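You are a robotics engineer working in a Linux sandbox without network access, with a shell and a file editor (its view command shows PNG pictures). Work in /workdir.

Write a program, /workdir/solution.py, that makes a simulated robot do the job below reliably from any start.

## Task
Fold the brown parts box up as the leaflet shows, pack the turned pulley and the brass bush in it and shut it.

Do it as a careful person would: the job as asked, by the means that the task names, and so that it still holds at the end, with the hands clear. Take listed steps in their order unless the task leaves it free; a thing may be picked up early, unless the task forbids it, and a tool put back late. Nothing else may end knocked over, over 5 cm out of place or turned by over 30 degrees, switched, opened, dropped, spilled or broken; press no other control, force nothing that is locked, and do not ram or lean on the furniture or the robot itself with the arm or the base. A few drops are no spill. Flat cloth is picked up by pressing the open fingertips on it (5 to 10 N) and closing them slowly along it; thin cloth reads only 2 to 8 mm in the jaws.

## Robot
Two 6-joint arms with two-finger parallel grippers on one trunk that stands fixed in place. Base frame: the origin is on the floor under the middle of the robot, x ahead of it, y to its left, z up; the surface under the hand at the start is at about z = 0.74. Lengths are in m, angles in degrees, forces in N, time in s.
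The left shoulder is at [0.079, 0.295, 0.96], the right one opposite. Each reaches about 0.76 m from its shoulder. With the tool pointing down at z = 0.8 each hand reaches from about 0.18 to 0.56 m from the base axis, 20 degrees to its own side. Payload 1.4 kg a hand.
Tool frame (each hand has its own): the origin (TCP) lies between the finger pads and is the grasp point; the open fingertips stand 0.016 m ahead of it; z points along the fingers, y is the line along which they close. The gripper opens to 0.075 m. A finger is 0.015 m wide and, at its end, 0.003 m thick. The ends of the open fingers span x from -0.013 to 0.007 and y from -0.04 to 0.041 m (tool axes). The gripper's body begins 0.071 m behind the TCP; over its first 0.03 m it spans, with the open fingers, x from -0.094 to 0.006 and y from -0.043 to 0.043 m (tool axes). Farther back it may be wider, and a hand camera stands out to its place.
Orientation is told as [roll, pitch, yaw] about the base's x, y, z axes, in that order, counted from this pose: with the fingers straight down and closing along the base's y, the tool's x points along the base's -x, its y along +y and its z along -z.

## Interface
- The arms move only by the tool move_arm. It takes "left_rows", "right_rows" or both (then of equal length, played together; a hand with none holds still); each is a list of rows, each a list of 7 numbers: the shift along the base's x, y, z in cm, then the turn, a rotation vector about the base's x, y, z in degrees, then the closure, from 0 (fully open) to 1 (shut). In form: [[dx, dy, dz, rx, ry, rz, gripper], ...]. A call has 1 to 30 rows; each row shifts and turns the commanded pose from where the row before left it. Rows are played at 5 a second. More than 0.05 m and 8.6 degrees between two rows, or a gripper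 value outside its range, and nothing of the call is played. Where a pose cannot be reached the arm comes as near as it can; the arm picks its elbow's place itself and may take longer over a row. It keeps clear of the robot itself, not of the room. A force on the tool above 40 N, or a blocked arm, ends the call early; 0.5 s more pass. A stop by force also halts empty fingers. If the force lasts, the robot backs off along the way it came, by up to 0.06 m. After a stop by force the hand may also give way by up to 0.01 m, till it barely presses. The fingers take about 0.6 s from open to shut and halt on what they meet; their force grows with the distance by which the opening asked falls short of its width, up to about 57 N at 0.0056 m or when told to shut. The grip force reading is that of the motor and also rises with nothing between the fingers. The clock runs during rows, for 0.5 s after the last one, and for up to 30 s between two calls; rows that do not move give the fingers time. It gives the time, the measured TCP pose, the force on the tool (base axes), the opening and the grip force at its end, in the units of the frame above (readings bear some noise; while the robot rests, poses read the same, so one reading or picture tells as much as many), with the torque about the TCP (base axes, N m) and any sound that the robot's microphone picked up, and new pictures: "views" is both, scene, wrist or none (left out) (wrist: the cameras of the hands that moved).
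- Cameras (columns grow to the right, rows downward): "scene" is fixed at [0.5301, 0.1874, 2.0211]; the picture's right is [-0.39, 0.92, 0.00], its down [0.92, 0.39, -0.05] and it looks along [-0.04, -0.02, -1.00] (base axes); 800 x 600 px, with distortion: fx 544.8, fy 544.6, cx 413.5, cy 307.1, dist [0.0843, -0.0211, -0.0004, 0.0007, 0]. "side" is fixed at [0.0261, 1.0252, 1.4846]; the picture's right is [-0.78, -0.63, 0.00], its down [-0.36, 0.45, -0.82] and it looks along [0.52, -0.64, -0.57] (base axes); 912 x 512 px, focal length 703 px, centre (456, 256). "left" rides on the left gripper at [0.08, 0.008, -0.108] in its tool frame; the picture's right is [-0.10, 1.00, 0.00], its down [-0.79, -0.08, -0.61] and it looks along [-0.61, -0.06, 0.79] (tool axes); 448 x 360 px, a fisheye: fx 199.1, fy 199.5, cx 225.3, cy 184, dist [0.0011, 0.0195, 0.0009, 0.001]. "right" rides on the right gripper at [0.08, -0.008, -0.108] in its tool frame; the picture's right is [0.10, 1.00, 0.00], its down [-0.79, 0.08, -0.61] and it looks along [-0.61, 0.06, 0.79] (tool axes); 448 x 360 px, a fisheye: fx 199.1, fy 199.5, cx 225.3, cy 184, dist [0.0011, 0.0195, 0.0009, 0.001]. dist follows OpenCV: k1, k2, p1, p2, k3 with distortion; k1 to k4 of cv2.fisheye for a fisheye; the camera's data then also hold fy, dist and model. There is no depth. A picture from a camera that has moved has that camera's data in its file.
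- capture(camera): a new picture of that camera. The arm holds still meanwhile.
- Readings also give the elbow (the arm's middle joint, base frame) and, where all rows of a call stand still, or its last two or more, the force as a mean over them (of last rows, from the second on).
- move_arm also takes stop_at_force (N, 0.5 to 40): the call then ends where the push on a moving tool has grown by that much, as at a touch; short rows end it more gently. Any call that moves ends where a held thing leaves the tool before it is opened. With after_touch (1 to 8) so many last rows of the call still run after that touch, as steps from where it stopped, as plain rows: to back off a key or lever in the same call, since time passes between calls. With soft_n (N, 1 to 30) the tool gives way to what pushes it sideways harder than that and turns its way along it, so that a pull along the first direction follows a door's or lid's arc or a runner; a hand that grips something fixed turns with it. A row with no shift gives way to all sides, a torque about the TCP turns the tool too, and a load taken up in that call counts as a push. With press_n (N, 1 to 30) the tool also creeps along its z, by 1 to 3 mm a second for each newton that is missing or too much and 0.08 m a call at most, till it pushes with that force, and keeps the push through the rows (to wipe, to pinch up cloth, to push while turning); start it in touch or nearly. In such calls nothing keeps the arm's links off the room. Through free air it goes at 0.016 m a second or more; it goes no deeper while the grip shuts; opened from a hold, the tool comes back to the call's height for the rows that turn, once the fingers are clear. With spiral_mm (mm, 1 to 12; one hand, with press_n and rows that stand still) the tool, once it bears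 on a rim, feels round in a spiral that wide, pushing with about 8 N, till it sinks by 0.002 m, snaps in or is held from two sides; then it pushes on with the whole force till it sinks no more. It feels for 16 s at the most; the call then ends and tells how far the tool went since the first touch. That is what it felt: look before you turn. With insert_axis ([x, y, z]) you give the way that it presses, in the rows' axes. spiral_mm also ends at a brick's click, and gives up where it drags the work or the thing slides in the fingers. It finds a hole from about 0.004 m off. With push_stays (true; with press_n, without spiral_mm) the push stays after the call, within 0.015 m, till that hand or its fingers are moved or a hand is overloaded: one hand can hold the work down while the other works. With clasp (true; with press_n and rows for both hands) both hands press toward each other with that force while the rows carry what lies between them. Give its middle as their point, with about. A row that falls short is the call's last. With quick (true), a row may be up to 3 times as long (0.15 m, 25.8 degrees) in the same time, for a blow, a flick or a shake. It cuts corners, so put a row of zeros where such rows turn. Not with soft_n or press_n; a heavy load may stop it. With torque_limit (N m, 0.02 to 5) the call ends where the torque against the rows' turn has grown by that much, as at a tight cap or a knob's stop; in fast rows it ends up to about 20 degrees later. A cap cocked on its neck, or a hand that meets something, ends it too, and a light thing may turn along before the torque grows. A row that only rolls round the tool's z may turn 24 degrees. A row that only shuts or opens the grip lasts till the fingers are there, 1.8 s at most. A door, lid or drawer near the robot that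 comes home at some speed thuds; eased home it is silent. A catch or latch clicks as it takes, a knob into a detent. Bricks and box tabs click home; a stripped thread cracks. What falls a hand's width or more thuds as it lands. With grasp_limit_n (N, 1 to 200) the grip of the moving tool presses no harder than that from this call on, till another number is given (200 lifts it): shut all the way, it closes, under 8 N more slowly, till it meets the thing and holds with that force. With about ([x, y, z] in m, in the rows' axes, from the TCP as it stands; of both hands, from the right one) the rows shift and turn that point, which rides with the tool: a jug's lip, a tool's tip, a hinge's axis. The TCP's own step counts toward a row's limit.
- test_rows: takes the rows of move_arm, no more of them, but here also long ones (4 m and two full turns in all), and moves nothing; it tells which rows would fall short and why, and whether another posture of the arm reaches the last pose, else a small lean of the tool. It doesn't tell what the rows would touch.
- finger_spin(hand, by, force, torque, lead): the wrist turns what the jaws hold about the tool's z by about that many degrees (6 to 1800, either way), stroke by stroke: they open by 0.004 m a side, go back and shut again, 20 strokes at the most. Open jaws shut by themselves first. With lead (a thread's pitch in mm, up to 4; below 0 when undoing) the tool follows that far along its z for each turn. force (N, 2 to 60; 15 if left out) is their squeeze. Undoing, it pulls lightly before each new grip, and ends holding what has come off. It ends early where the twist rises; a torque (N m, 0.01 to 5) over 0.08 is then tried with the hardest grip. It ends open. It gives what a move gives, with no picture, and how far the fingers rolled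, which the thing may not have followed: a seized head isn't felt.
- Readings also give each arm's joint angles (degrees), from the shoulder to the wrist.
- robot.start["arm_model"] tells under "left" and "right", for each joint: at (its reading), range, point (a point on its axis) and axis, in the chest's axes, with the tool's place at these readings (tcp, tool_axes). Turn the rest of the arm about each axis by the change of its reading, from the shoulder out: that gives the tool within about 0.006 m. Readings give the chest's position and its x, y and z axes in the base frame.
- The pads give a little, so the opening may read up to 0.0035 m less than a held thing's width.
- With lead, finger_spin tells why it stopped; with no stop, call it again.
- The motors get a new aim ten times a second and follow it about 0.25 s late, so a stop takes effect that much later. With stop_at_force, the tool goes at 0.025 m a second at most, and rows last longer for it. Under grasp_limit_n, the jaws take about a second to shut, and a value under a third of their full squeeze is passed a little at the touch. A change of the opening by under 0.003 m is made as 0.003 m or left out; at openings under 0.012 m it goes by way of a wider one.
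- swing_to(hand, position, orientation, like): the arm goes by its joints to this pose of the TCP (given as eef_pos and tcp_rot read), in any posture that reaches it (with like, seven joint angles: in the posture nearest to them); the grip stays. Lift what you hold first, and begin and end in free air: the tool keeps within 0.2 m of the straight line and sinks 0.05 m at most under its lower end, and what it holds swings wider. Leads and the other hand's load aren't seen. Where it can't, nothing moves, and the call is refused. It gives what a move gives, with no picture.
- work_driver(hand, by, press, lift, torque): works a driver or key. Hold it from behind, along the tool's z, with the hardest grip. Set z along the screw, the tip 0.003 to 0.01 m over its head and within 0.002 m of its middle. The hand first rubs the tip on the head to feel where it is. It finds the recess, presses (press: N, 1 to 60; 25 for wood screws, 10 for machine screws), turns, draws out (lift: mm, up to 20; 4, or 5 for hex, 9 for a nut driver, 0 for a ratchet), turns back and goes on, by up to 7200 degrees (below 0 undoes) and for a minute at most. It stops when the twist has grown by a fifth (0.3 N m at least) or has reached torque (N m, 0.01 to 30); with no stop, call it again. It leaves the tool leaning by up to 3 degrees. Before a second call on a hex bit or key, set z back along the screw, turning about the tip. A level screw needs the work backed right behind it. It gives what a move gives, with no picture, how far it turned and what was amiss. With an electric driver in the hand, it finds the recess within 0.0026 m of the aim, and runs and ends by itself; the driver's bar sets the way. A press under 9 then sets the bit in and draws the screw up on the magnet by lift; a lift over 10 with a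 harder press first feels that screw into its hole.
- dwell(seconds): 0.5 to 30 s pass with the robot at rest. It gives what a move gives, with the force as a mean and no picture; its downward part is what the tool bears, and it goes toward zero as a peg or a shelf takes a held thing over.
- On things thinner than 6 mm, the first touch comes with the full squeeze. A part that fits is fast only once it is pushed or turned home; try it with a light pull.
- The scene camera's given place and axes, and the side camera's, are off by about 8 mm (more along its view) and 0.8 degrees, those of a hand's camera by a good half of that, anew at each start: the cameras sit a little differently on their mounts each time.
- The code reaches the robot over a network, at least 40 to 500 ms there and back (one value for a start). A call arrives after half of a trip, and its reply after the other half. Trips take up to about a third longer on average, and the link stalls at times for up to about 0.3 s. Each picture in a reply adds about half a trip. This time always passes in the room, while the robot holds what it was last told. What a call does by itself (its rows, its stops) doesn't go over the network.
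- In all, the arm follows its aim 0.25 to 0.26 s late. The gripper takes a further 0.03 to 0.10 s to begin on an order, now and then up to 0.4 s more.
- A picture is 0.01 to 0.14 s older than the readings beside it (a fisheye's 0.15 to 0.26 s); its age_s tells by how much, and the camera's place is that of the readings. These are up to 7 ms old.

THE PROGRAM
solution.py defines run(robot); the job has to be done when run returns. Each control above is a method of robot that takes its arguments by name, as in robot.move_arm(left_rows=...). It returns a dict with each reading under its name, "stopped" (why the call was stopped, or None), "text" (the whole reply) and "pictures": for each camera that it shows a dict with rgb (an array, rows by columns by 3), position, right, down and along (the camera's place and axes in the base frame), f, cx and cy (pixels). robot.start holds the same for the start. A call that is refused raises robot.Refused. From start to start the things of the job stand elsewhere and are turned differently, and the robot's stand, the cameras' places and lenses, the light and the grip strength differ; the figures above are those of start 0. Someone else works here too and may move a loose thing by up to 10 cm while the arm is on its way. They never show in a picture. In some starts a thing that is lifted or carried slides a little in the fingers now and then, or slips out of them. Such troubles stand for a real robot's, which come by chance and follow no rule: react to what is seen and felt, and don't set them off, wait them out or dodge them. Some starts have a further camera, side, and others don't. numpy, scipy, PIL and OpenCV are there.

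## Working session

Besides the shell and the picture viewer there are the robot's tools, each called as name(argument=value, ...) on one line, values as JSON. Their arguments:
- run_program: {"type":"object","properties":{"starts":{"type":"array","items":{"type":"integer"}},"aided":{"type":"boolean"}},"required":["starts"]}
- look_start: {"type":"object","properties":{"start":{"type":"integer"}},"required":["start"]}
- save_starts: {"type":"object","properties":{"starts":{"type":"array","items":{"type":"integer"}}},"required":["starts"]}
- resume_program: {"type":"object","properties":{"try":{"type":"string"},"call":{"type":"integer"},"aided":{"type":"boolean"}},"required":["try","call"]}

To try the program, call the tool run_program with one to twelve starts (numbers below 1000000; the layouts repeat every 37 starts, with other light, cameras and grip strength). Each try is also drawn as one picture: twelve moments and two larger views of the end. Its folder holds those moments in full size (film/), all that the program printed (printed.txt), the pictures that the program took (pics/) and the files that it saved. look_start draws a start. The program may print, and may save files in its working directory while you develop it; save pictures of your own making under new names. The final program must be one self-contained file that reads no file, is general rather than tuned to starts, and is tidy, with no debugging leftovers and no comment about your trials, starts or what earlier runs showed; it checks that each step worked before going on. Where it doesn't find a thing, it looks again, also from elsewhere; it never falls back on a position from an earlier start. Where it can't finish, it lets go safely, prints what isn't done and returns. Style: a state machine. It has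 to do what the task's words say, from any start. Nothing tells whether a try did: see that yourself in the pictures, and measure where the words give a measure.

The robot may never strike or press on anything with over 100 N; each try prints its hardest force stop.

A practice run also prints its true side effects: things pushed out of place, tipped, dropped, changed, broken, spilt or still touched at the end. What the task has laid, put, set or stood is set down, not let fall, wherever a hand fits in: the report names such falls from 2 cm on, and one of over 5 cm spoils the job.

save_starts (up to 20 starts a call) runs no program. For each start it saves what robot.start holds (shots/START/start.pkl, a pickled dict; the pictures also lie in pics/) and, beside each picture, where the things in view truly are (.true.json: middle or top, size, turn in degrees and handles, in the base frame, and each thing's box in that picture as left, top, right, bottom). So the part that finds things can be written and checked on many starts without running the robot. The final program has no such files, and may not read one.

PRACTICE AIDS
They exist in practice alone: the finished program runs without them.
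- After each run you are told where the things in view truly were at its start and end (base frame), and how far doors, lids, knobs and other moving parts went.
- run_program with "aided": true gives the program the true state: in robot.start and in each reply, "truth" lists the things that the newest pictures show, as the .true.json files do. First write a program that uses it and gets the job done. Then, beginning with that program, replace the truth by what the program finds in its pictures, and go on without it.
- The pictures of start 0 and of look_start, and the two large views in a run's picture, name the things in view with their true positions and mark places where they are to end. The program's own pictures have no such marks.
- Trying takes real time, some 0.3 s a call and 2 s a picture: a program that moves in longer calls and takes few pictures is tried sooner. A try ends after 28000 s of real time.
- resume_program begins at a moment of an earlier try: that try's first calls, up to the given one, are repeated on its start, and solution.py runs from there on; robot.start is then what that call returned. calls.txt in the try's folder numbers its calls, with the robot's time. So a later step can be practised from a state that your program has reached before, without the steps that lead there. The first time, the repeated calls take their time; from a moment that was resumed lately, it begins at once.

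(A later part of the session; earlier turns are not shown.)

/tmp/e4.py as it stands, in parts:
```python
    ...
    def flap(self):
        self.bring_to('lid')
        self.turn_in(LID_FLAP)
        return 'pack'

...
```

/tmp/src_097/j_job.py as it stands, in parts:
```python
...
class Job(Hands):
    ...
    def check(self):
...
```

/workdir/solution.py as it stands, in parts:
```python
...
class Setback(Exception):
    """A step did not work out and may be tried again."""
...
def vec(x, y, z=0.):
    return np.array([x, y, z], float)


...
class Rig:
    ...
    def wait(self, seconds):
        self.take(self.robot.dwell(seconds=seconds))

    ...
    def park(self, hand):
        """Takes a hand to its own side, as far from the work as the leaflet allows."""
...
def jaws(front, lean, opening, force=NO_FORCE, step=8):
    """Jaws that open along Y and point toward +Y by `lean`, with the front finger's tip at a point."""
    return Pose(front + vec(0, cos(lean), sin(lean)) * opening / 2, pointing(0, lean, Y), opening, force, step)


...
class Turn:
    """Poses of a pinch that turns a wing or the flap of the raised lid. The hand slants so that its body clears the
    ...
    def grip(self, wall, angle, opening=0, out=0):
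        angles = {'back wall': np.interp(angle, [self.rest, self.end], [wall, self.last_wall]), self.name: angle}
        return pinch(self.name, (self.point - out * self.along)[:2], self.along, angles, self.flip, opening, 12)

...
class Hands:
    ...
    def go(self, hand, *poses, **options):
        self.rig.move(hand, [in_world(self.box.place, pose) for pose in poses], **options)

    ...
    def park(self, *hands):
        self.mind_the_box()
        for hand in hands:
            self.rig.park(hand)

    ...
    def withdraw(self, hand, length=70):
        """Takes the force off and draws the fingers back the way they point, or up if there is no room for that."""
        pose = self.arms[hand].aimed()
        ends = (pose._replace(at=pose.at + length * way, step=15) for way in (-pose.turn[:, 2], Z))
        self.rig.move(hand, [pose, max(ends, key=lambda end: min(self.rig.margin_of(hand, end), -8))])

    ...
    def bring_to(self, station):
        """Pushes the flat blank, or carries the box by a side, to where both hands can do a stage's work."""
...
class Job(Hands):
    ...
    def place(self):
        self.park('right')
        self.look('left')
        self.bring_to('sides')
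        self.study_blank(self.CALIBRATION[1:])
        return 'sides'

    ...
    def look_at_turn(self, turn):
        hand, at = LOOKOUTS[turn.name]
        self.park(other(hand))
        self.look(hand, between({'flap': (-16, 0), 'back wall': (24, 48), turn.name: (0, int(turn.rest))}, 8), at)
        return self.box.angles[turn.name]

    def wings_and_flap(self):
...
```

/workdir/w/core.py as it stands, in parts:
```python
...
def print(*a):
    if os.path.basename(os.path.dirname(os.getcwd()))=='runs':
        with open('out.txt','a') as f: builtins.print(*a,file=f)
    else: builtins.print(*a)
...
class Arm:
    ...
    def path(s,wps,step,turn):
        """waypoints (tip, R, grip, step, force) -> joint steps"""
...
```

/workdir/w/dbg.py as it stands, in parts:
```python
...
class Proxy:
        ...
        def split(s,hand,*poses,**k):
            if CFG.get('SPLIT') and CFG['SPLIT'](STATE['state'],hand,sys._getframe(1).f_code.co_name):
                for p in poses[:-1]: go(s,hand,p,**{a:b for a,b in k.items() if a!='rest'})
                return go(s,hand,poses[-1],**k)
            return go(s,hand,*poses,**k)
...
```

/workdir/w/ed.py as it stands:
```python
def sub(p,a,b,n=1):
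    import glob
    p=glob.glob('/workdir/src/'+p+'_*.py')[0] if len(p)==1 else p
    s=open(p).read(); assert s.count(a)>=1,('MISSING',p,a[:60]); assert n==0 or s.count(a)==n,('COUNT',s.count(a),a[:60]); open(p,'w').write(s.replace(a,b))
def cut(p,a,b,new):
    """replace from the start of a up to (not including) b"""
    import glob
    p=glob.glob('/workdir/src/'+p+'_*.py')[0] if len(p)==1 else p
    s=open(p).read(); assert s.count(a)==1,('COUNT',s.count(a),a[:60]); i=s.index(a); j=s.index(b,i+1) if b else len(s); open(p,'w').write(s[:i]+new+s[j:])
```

View /workdir/runs/148_start4075/film.png

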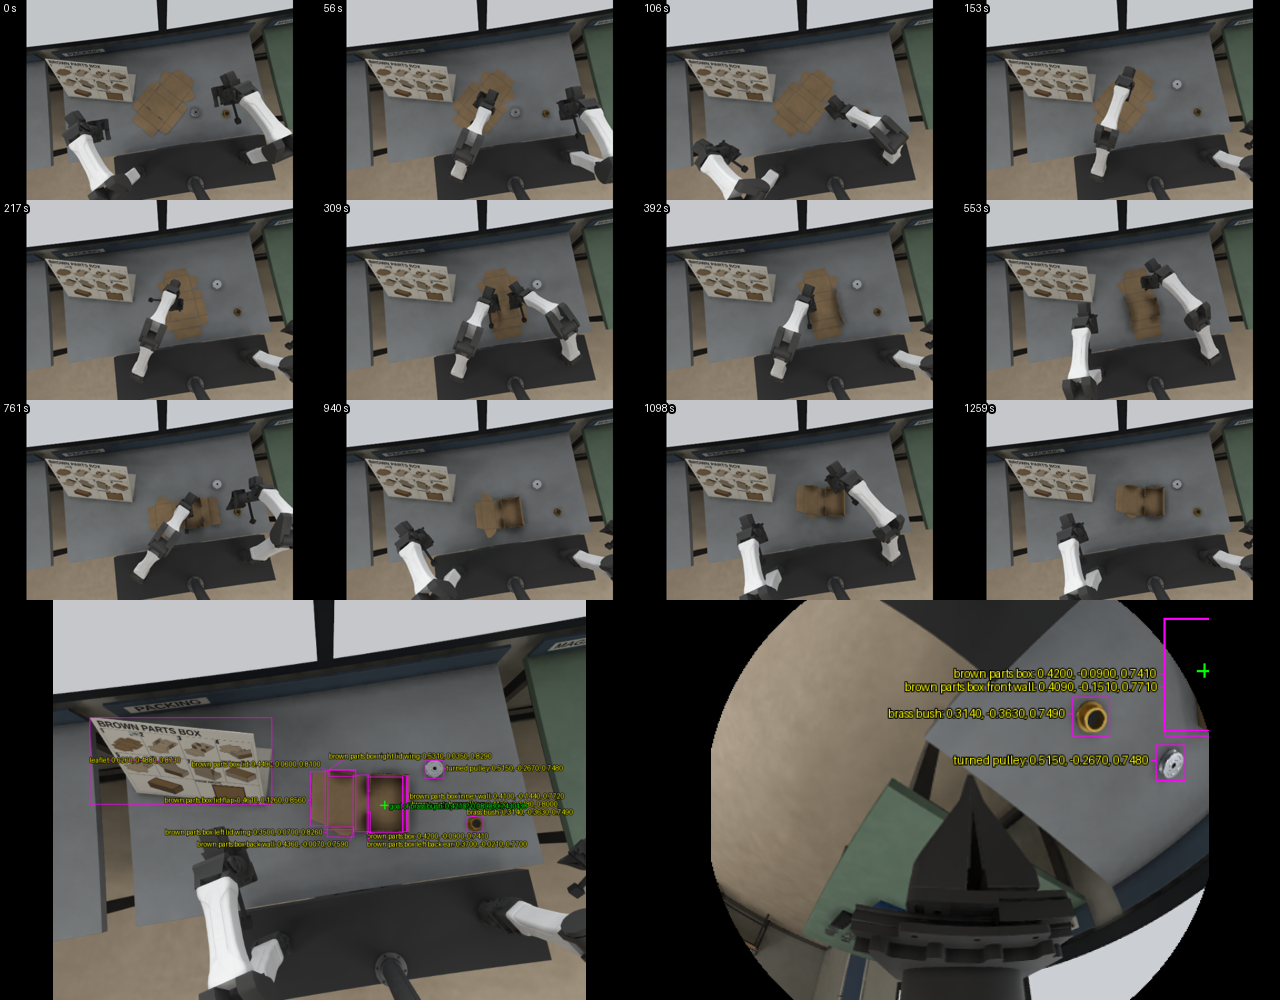

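```bash
cd /workdir; python3 - <<'EOF'
import cv2,glob,numpy as np,os
def sheet(paths,out,cols,scale=1):
    ims=[]
    for p in paths:
        im=cv2.imread(p); im=cv2.resize(im,(int(448*scale),int(360*scale)))
        cv2.putText(im,p.split('/')[1][-4:]+' '+os.path.basename(p)[:-4],(4,16),0,.55,(0,255,255),2); ims.append(im)
    while len(ims)%cols: ims.append(ims[0]*0)
    cv2.imwrite(out,np.vstack([np.hstack(ims[i:i+cols]) for i in range(0,len(ims),cols)]))
ps=[]
for s in (4101,4090):
    L=[p for p in sorted(glob.glob(f'runs/148_start{s}/pics/*.png')) if 'scene' not in p]
    ps+=L[-6:-3]+[L[-1]]
sheet(ps,'w/m1.png',4,.85)
L=[p for p in sorted(glob.glob('runs/148_start4075/pics/*.png')) if 'scene' not in p]
sheet(L[-25:-5],'w/m2.png',5,.8)
EOF
grep -n "" runs/148_start4075/calls.txt | sed -n 385,440p | cut -c1-170; grep -n "def look_at_turn" -B1 -A8 src/j_job.py; grep -n "TURNS\|class Turn" -A3 src/f_poses.py | head -60; grep -n "def pinch_card" -A16 src/h_hands.py
```

```text
385:385 980.2 s move_arm
386:386 982.2 s move_arm
387:387 989.1 s move_arm
388:388 990.9 s move_arm
389:389 999.7 s dwell
390:390 1002.9 s move_arm
391:391 1004.4 s move_arm
392:392 1006.0 s move_arm
393:393 1009.0 s move_arm
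394:394 1013.4 s move_arm
395:395 1016.8 s move_arm
396:396 1017.1 s capture
397:397 1021.9 s move_arm
398:398 1028.7 s move_arm
399:399 1030.5 s move_arm
400:400 1030.8 s capture
401:401 1033.5 s move_arm
402:402 1035.3 s move_arm
403:403 1038.3 s move_arm
404:404 1039.8 s move_arm
405:405 1041.5 s move_arm
406:406 1044.3 s move_arm
407:407 1044.6 s capture
408:408 1046.6 s move_arm
409:409 1049.5 s move_arm
410:410 1049.7 s capture
411:411 1052.2 s move_arm
412:412 1055.0 s move_arm
413:413 1058.6 s move_arm
414:414 1058.9 s capture
415:415 1061.8 s move_arm
416:416 1063.9 s move_arm
417:417 1069.1 s move_arm
418:418 1077.9 s dwell
419:419 1080.3 s move_arm
420:420 1081.8 s move_arm
421:421 1083.4 s move_arm
422:422 1086.4 s move_arm
423:423 1089.6 s move_arm
424:424 1093.0 s move_arm
425:425 1093.3 s capture
426:426 1096.1 s move_arm
427:427 1097.7 s move_arm
428:428 1098.7 s swing_to
429:429 1099.8 s swing_to
430:430 1100.8 s move_arm
431:431 1104.6 s move_arm
432:432 1105.6 s move_arm
433:433 1109.9 s move_arm
434:434 1110.2 s capture
435:435 1112.7 s move_arm
436:436 1116.3 s move_arm
437:437 1116.6 s capture
438:438 1118.9 s move_arm
439:439 1121.7 s move_arm
440:440 1125.6 s move_arm
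275-
276:    def look_at_turn(self, turn):
277-        hand, at = LOOKOUTS[turn.name]
278-        self.park(other(hand))
279-        self.look(hand, between({'flap': (-16, 0), 'back wall': (24, 48), turn.name: (0, int(turn.rest))}, 8), at)
280-        return self.box.angles[turn.name]
281-
282-    def wings_and_flap(self):
283-        for turn in TURNS:
284-            if self.box.angles[turn.name] < turn.enough:
49:class Turn:
50-    """Poses of a pinch that turns a wing or the flap of the raised lid. The hand slants so that its body clears the
51-    flap, and on the way it takes the back wall from where it rests to an angle that suits the wrist."""
52-
--
68:TURNS = (Turn('right wing', vec(119, 194), -12, -1, 0, 162, 62),
69-         Turn('left wing', vec(-119, 194), 26, -1, 0, 98, 38),
70-         Turn('left wing', vec(-119, 194), 12, 1, 50, 162, 62),
71-         Turn('flap', vec(0, 263), 14, -1, 0, 103, 25))
152:    def pinch_card(self, hand, pose):
153-        self.go(hand, pose, rest=3, grasp_limit_n=200)
154-        if not 1 < self.arms[hand].opening < 4.5:
155-            raise Setback(f'the {hand} hand has missed the card')
156-
157-    def bring_to(self, station):
158-        """Pushes the flat blank, or carries the box by a side, to where both hands can do a stage's work."""
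159-        self.station = None
160-        for _ in range(14):
161-            if self.planner.suits(station, self.box.place, self.near_misses[station]):
162-                self.station = station
163-                return
164-            self.near_misses[station] += distance(self.box.place, self.planner.places[station]) < 70
165-            walled = all(self.box.angles[fold.name] > 70 for fold in SIDES.values())
166-            (self.carry_box if walled else self.push_blank)(self.planner.places[station])
167-        raise Setback('the box does not get to its place')
168-
```

View /workdir/w/m1.png

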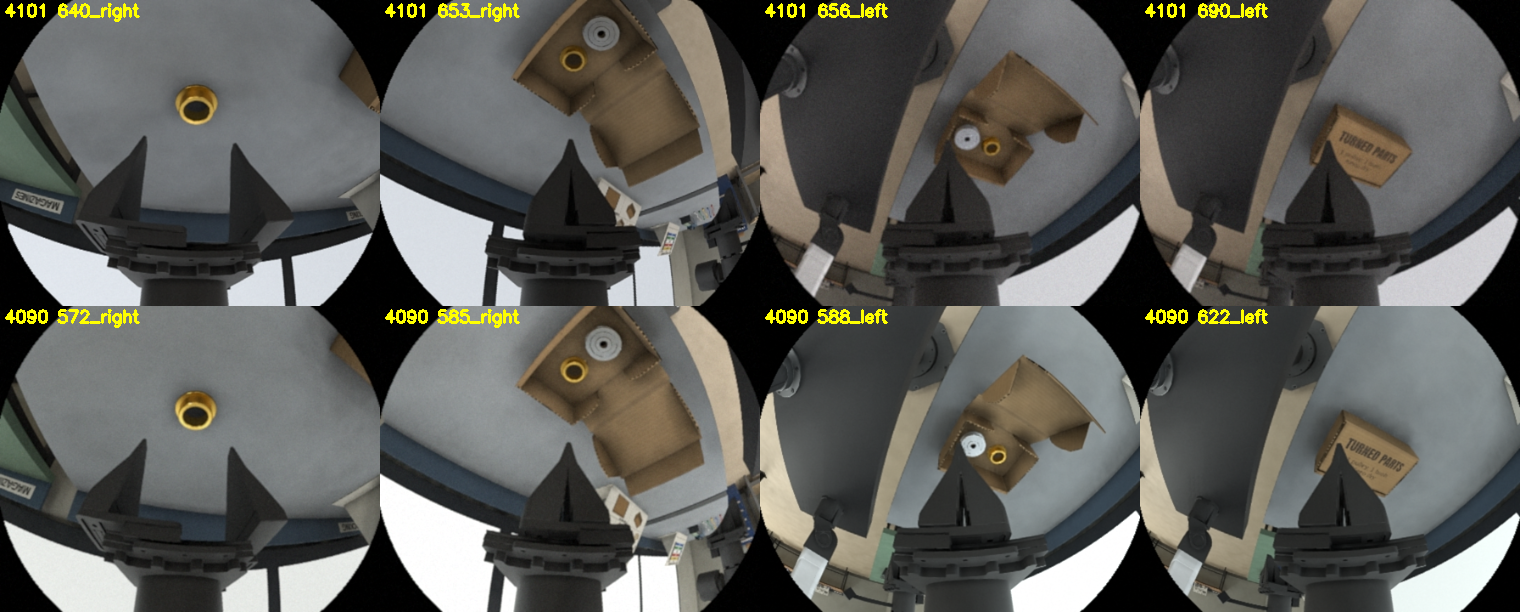

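View /workdir/w/m2.png

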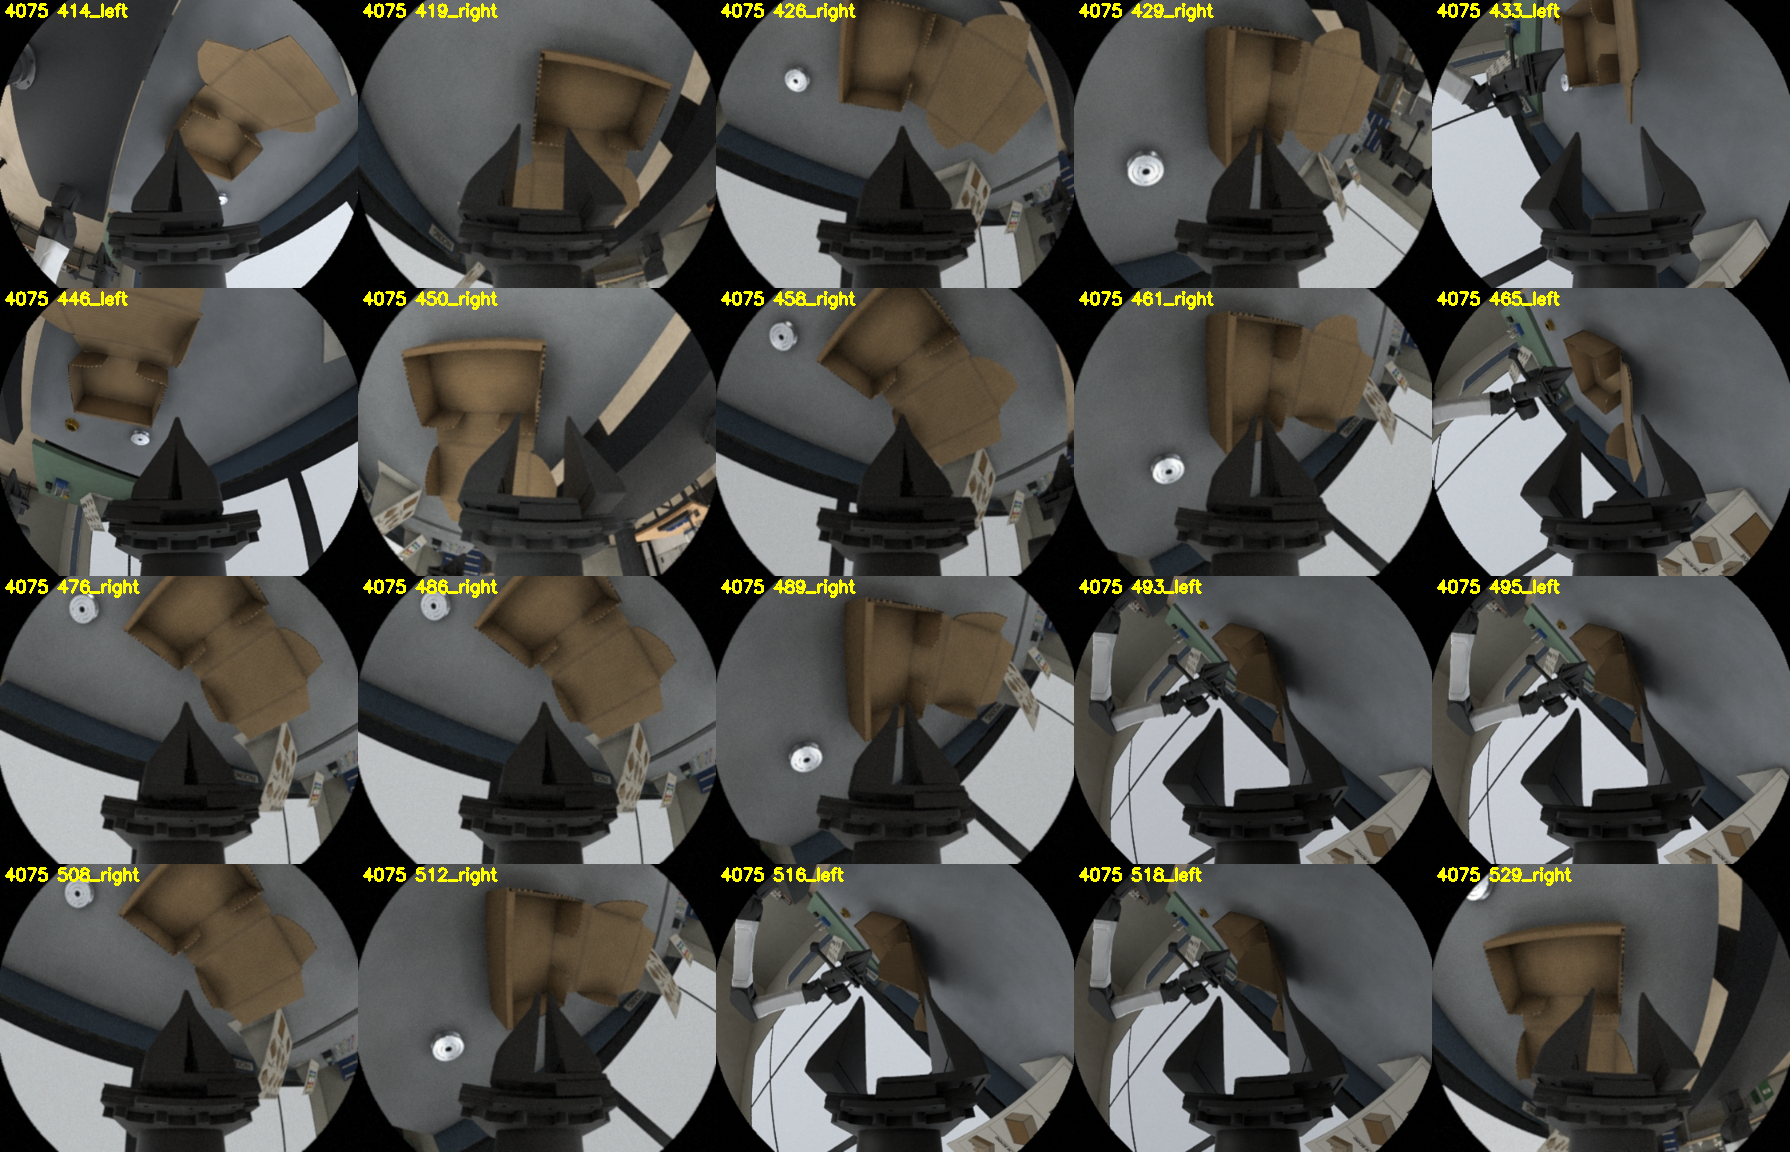

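```bash
cd /workdir; sed -n 49,76p src/f_poses.py; grep -h "locate.*'left wing'" runs/13[78]_start*/out.txt runs/142*/out.txt | python3 -c "
import sys,re
o=[]
for l in sys.stdin:
    m=re.findall(r\"'left wing': (?:np.float64\()?(-?[\d.]+)\",l) or re.findall(r'left wing\D{1,4}?(-?[\d.]+)',l)
    if len(m)==2: o.append((round(float(m[1]),1),round(float(m[0]))))
print(sorted(o))
"; grep -h "locate.*left wing" runs/138_start3988/out.txt | cut -c1-260; grep -h "go l" runs/138_start3988/out.txt | sed -n '1,400p' | grep -n "" | tail -42 | cut -c1-130; grep -n "def springs_back_to" -A4 src/*.py
```

```text
class Turn:
    """Poses of a pinch that turns a wing or the flap of the raised lid. The hand slants so that its body clears the
    flap, and on the way it takes the back wall from where it rests to an angle that suits the wrist."""

    def __init__(self, name, point, slant, flip, start, end, last_wall):
        self.name, self.point, self.along, self.flip = name, point, about_z(slant) @ -Y, flip
        self.start, self.end, self.rest, self.last_wall = start, end, springs_back_to(end), last_wall
        self.enough = self.rest - 18

    def grip(self, wall, angle, opening=0, out=0):
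        angles = {'back wall': np.interp(angle, [self.rest, self.end], [wall, self.last_wall]), self.name: angle}
        return pinch(self.name, (self.point - out * self.along)[:2], self.along, angles, self.flip, opening, 12)

    def key_poses(self):
        return [self.grip(WALL_AT_REST, angle, out=out) for angle, out in (
            (self.start, 45), (self.start, 0), (self.rest, 0), (self.end, 0), (self.rest, 45))]


# The wrist's range is too short for the left wing, which takes two pinches.
TURNS = (Turn('right wing', vec(119, 194), -12, -1, 0, 162, 62),
         Turn('left wing', vec(-119, 194), 26, -1, 0, 98, 38),
         Turn('left wing', vec(-119, 194), 12, 1, 50, 162, 62),
         Turn('flap', vec(0, 263), 14, -1, 0, 103, 25))
LOOKOUTS = {'right wing': ('left', vec(85, 110, 200)), 'left wing': ('right', vec(50, 30, 200)),
            'flap': ('left', vec(0, 60, 200))}


def lid_push(back_wall, lid, force=0., gap=0, lower=0, edge=232.5):
[]
1: 402  900.9  go l [-30.0 304.6 13.0] miss [-3.0 2.2 -1.1] op 0.0 /40 F [0.3 -0.2 1.2]
2: 404  904.0  go l [-30.0 269.6 13.0] miss [-1.7 1.1 -0.4] op 0.0 /41 F [2.0 0.2 -0.9]
3: 406  912.6  go l [-30.0 51.0 201.3] miss [0.7 0.6 -1.7] op 0.0 /40 F [-1.8 2.4 -0.1]
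4: 409  925.4  go l [-30.0 225.0 121.1] miss [-2.6 0.7 -2.6] op 0.0 /41 F [-0.3 0.6 0.6]
5: 435  982.9   go l [119.0 161.6 88.3] miss [-1.0 2.0 3.6] op 54.5 /0 F [0.5 -0.9 1.0]
6: 436  984.7   go l [119.0 161.6 88.3] miss [0.3 1.3 2.0] op 2.0 /52 F [-1.0 1.1 1.5]
7: 438  993.0   go l [56.6 115.0 123.1] miss [-3.0 5.2 -0.0] op 2.0 /53 F [0.5 -0.5 2.3]
8: 441 1004.9   go l [82.6 140.9 112.2] miss [-0.9 1.6 1.8] op 2.0 /53 F [-2.1 1.7 0.7]
9: 442 1006.1   go l [82.6 140.9 112.2] miss [-1.8 2.0 -0.1] op 30.0 /0 F [-1.9 1.9 -0.6]
10: 443 1007.5   go l [81.3 168.1 148.0] miss [2.3 -1.1 -0.4] op 30.0 /0 F [0.4 -1.1 -0.7]
11: 477 1075.1   go l [-119.0 165.7 83.4] miss [-3.9 1.7 -2.2] op 54.8 /0 F [-1.1 0.0 1.0]
12: 478 1076.9   go l [-119.0 165.7 83.4] miss [-0.5 1.0 -0.7] op 2.2 /53 F [-2.8 2.8 3.6]
13: 479 1082.0   go l [-82.5 146.4 108.0] miss [1.5 3.4 2.4] op 2.2 /53 F [-2.9 1.0 1.3]
14: 482 1093.0   go l [-104.8 149.2 104.3] miss [1.0 3.0 2.3] op 2.2 /53 F [1.8 0.8 1.2]
15: 483 1094.2   go l [-104.8 149.2 104.3] miss [0.4 2.7 2.1] op 30.2 /0 F [1.0 -0.5 0.0]
16: 484 1095.6   go l [-115.7 170.9 142.2] miss [2.6 -1.1 3.0] op 30.2 /0 F [-0.7 -0.0 -0.7]
17: 496 1123.1   go l [-106.5 145.7 106.9] miss [-3.9 2.2 -2.8] op 54.8 /0 F [0.2 0.0 0.0]
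18: 497 1124.9   go l [-106.5 145.7 106.9] miss [-0.7 1.4 -2.1] op 2.0 /53 F [-0.9 1.8 2.5]
19: 498 1130.4   go l [-56.6 115.0 123.1] miss [-0.9 1.9 -1.7] op 2.0 /53 F [-5.4 0.7 -2.0]
20: 501 1142.2   go l [-82.6 141.6 111.7] miss [-1.8 1.1 -0.8] op 2.0 /54 F [0.9 -0.9 -0.1]
21: 502 1143.4   go l [-82.6 141.6 111.7] miss [-0.3 0.3 -0.8] op 30.0 /0 F [2.8 -0.5 -0.1]
22: 503 1144.8   go l [-81.3 169.0 147.4] miss [2.1 -0.8 -0.4] op 30.0 /0 F [0.2 -0.8 -0.3]
23: 525 1188.3   go l [0.0 216.9 128.2] miss [-5.7 1.9 -2.7] op 55.3 /0 F [0.6 0.5 1.1]
24: 526 1190.1   go l [0.0 216.9 128.2] miss [-2.5 1.2 -3.1] op 2.0 /53 F [0.2 3.1 1.6]
25: 527 1196.0   go l [0.0 197.7 97.8] miss [-1.7 5.3 2.5] op 2.0 /53 F [1.0 2.5 0.7]
26: 530 1207.1   go l [0.0 183.4 145.0] miss [-1.4 1.5 0.5] op 2.0 /53 F [1.5 -0.9 0.5]
27: 531 1208.3   go l [0.0 183.4 145.0] miss [-0.9 0.9 0.5] op 30.0 /0 F [1.6 -1.0 0.5]
28: 532 1209.7   go l [-10.9 175.0 187.8] miss [0.6 -1.7 -0.4] op 30.0 /0 F [0.6 -0.3 -0.8]
29: 611 1350.3   go l [0.0 193.5 75.6] miss [-1.1 0.2 -0.2] op 0.0 /39 F [-0.4 0.3 0.6]
30: 612 1353.7   go l [0.0 67.0 151.2] miss [1.1 0.5 1.0] op 0.0 /40 F [-0.3 3.0 -0.3]
31: 614 1355.9  go l [0.0 7.0 123.1] miss [-1.9 7.6 -5.6] op 0.0 /40 F [-1.9 4.6 0.9]
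32: 615 1356.9  go l [0.0 15.7 131.4] miss [-1.3 4.2 -7.6] op 0.0 /39 F [-0.1 -0.6 -0.5]
33: 617 1361.8  go l [0.0 -8.5 104.1] miss [-1.0 1.7 1.6] op 0.0 /40 F [0.2 1.2 2.0]
34: 620 1371.5  go l [0.0 85.0 14.0] miss [-4.5 3.4 0.5] op 0.0 /40 F [-0.9 2.2 0.7]
35: 634 1390.2  go l [0.0 135.0 50.0] miss [1.8 -1.5 1.0] op 0.0 /40 F [0.6 -0.8 -0.8]
src/a_base.py:202:def springs_back_to(held):
src/a_base.py-203-    """The angle at which a crease stays after it was held at a larger one."""
src/a_base.py-204-    return max(0., .65 * (held - 11.4))
src/a_base.py-205-
src/a_base.py-206-
```

```bash
cd /workdir; for f in runs/13[78]_start*/out.txt; do awk '/===== wings_and_flap/{p=1} /===== pack/{p=0} p' $f | grep "locate" | grep -i "wing\|{" | sed -n 2p | sed 's/.*OK//' | sed 's/\[.*\]//' | cut -c1-150; done; awk '/===== wings_and_flap/{p=1} /===== pack/{p=0} p' runs/138_start3988/out.txt | grep "locate\|TRUE" | cut -c1-220
```

```text
 420  951.3  locate v76 r OK  m91 c0.02 s0.00 [379.9 -79.6 10.1] mv [2.6 2.2 0.4] err [15.9 6.4 1.4]
 427  965.2  locate v77 r OK  m130 c0.00 s0.00 [302.7 -189.8 -4.6] mv [-2.3 0.2 0.4] err [15.7 6.2 0.7]
 430  969.8   locate v78 r OK  m126 c0.00 s0.01 [303.6 -192.2 -4.3] mv [1.0 -2.4 0.2] err [16.6 3.8 0.9]
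 434  980.1  locate v79 l OK  m111 c0.01 s0.06 [307.3 -193.2 -3.8] mv [3.7 -1.1 0.5] err [19.3 1.8 1.4]
 440 1001.6   TRUE held [288.0 -194.0 -5.2]  rbe88 iw99 bw56 l5 fl-20 rw158
 447 1016.6 locate v80 l OK  m115 c0.00 s0.00 [305.3 -192.2 -4.5] mv [-2.0 1.0 -0.7] err [17.3 0.8 0.6] | fl-7 bw38 rw90 | T fl-9 bw39 rw94
 450 1028.5  locate v81 r FAIL  m27 c0.02 s0.00 [305.3 -192.2 -4.5] mv [0.0 0.0 0.0] err [17.3 0.8 0.6]
 452 1030.6  locate v82 r OK  m66 c0.03 s0.00 [306.6 -185.1 -4.2] mv [1.3 7.1 0.3] err [18.6 7.9 0.9]
 459 1044.0  locate v83 r OK  m150 c0.00 s0.01 [417.3 -120.3 -7.7] mv [-3.1 -8.6 0.1] err [15.3 5.7 0.9]
 462 1048.4  locate v84 r OK  m100 c0.01 s0.00 [417.6 -118.7 -7.9] mv [0.3 1.6 -0.2] err [15.6 7.3 0.7]
 469 1059.2  locate v85 r OK  m157 c0.00 s0.01 [428.2 -106.7 -7.8] mv [-1.8 -1.7 0.2] err [16.2 6.3 0.9]
 472 1063.7   locate v86 r OK  m167 c0.00 s0.00 [426.9 -108.5 -7.9] mv [-1.3 -1.7 -0.0] err [14.9 4.5 0.8]
 476 1072.2  locate v87 l OK  m180 c0.02 s0.00 [426.9 -106.6 -9.7] mv [-0.1 1.9 -1.9] err [13.9 5.4 -1.0]
 481 1090.6   TRUE held [415.0 -111.0 -9.9]  ls90 bw39 l1 fl-15 lw97
 488 1104.7 locate v88 r OK  m169 c0.00 s0.01 [432.4 -103.3 -7.9] mv [5.6 3.3 1.9] err [17.4 5.7 1.3] | fl-13 bw41 lw52 | T fl-9 bw39 lw56
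 491 1110.5   locate v89 r OK  m167 c0.00 s0.00 [429.9 -104.5 -8.2] mv [-2.5 -1.2 -0.3] err [14.9 4.5 0.9]
 495 1120.2  locate v90 l OK  m154 c0.01 s0.00 [429.7 -105.3 -8.3] mv [-0.2 -0.8 -0.1] err [14.7 3.7 0.8]
 500 1139.0   TRUE held [415.0 -107.0 -8.7]  bw60 fl-24 lw157
 507 1155.1 locate v91 r OK  m156 c0.00 s0.01 [432.0 -100.2 -7.6] mv [2.3 5.1 0.7] err [17.0 5.8 1.0] | fl-16 bw42 lw89 | T fl-11 bw40 lw93
 510 1160.8  locate v92 r OK  m96 c0.02 s0.00 [429.7 -98.9 -7.9] mv [-2.3 1.3 -0.3] err [14.7 7.1 0.7]
 517 1172.8  locate v93 r OK  m142 c0.00 s0.00 [356.0 -67.5 9.6] mv [1.0 -2.5 -0.4] err [15.0 6.5 0.7]
 520 1177.0   locate v94 r OK  m167 c0.00 s0.00 [355.5 -69.4 9.9] mv [-0.5 -1.9 0.2] err [14.5 4.6 0.9]
 524 1185.5  locate v95 l OK  m125 c0.02 s0.00 [359.7 -72.5 8.6] mv [4.3 -3.1 -1.3] err [17.7 0.5 -0.5]
 529 1204.6   TRUE held [342.0 -71.0 9.0]  bw26 l2 fl99 lw93 rw94
 536 1218.2 locate v96 l OK  m159 c0.00 s0.00 [356.4 -67.9 9.8] mv [-3.3 4.7 1.2] err [14.4 3.1 0.7] | fl94 bw42 | T fl56 bw42
```

```bash
cd /workdir; grep -h "locate" runs/13[78]_start*/out.txt runs/142*/out.txt | grep -o "| [^|]*lw[0-9]* | T [^|]*lw[0-9]*" | sed 's/.*lw\([0-9]*\) | T.*lw\([0-9]*\)/\2:\1/' | sort -n | tr '\n' ' '; echo; grep -h "locate" runs/13[78]_start*/out.txt | grep -o "| [^|]*rw[0-9]* | T [^|]*rw[0-9]*" | sed 's/.*rw\([0-9]*\) | T.*rw\([0-9]*\)/\2:\1/' | sort -n | tr '\n' ' '
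```

```text
55:24 55:52 55:56 56:24 56:51 56:52 56:52 56:52 56:52 56:53 56:56 56:56 56:56 56:56 56:56 56:56 56:75 92:87 92:96 92:96 93:86 93:89 93:89 93:89 93:90 93:90 93:90 93:96 93:96 93:96 93:96 93:96 94:104 94:104 94:104 94:90 94:91 999:50 999:52 999:52 999:53 999:53 
85:82 92:89 93:88 93:89 93:89 93:89 93:89 93:90 93:90 93:90 93:90 93:90 93:90 94:89 94:90 94:90 94:90 94:90 94:90 94:91 
```

```bash
cd /workdir; python3 - <<'EOF'
import sys; sys.path.insert(0,'w')
from ed import sub
sub('j','''    def wings_and_flap(self):
        for turn in TURNS:
            if self.box.angles[turn.name] < turn.enough:
                self.bring_to(turn.name)
                if self.tries['wings_and_flap'] == 1 or self.look_at_turn(turn) < turn.enough:
                    self.turn_in(turn)
                if self.look_at_turn(turn) < turn.enough:
                    raise Setback(f'the {turn.name} has sprung back')
        return 'pack'

    def turn_in(self, turn):
        """Turns a wing or the flap far enough over to spring back to its place."""
''','''    def wings_and_flap(self):
        """Turns the wings and the flap. Half up, a wing's outline says little, so there the grip is the check."""
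        in_doubt = self.tries['wings_and_flap'] > 1
        for turn in TURNS:
            if self.box.angles[turn.name] < turn.enough:
                self.bring_to(turn.name)
                needed = not in_doubt or self.look_at_turn(turn) < turn.enough
                held, in_doubt = needed and self.turn_in(turn), False
                if held and turn is HALF_TURN:
                    self.park('left')
                elif self.look_at_turn(turn) < turn.enough:
                    raise Setback(f'the {turn.name} has sprung back')
        return 'pack'

    def turn_in(self, turn):
        """Turns a wing or the flap far enough over to spring back to its place. True if it stayed in the jaws."""
''')
sub('j','''        self.rig.wait(8)
        self.box.angles[turn.name] = turn.rest
''','''        self.rig.wait(8)
        held, self.box.angles[turn.name] = self.arms['left'].opening > 1, turn.rest
''')
sub('j','''        self.go('left', grip(turn.rest, 30, 45))
        self.withdraw('right')
''','''        self.go('left', grip(turn.rest, 30, 45))
        self.withdraw('right')
        return held
''')
sub('f','''TURNS = (Turn('right wing', vec(119, 194), -12, -1, 0, 162, 62),
         Turn('left wing', vec(-119, 194), 26, -1, 0, 98, 38),
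''','''HALF_TURN = Turn('left wing', vec(-119, 194), 26, -1, 0, 98, 38)
TURNS = (Turn('right wing', vec(119, 194), -12, -1, 0, 162, 62),
         HALF_TURN,
''')
EOF
./build final; python3 -c "import solution; print(solution.HALF_TURN.rest, solution.TURNS[1] is solution.HALF_TURN)"; awk 'length>120' solution.py; diff w/solution_148.py solution.py; cp solution.py w/solution_149.py
```

```text
56.29 True
1077a1078
> HALF_TURN = Turn('left wing', vec(-119, 194), 26, -1, 0, 98, 38)
1079c1080
<          Turn('left wing', vec(-119, 194), 26, -1, 0, 98, 38),
---
>          HALF_TURN,
2141a2143,2144
>         """Turns the wings and the flap. Half up, a wing's outline says little, so there the grip is the check."""
>         in_doubt = self.tries['wings_and_flap'] > 1
2145,2147c2148,2152
<                 if self.tries['wings_and_flap'] == 1 or self.look_at_turn(turn) < turn.enough:
<                     self.turn_in(turn)
<                 if self.look_at_turn(turn) < turn.enough:
---
>                 needed = not in_doubt or self.look_at_turn(turn) < turn.enough
>                 held, in_doubt = needed and self.turn_in(turn), False
>                 if held and turn is HALF_TURN:
>                     self.park('left')
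>                 elif self.look_at_turn(turn) < turn.enough:
2152c2157
<         """Turns a wing or the flap far enough over to spring back to its place."""
---
>         """Turns a wing or the flap far enough over to spring back to its place. True if it stayed in the jaws."""
2163c2168
<         self.box.angles[turn.name] = turn.rest
---
>         held, self.box.angles[turn.name] = self.arms['left'].opening > 1, turn.rest
2167a2173
>         return held
```

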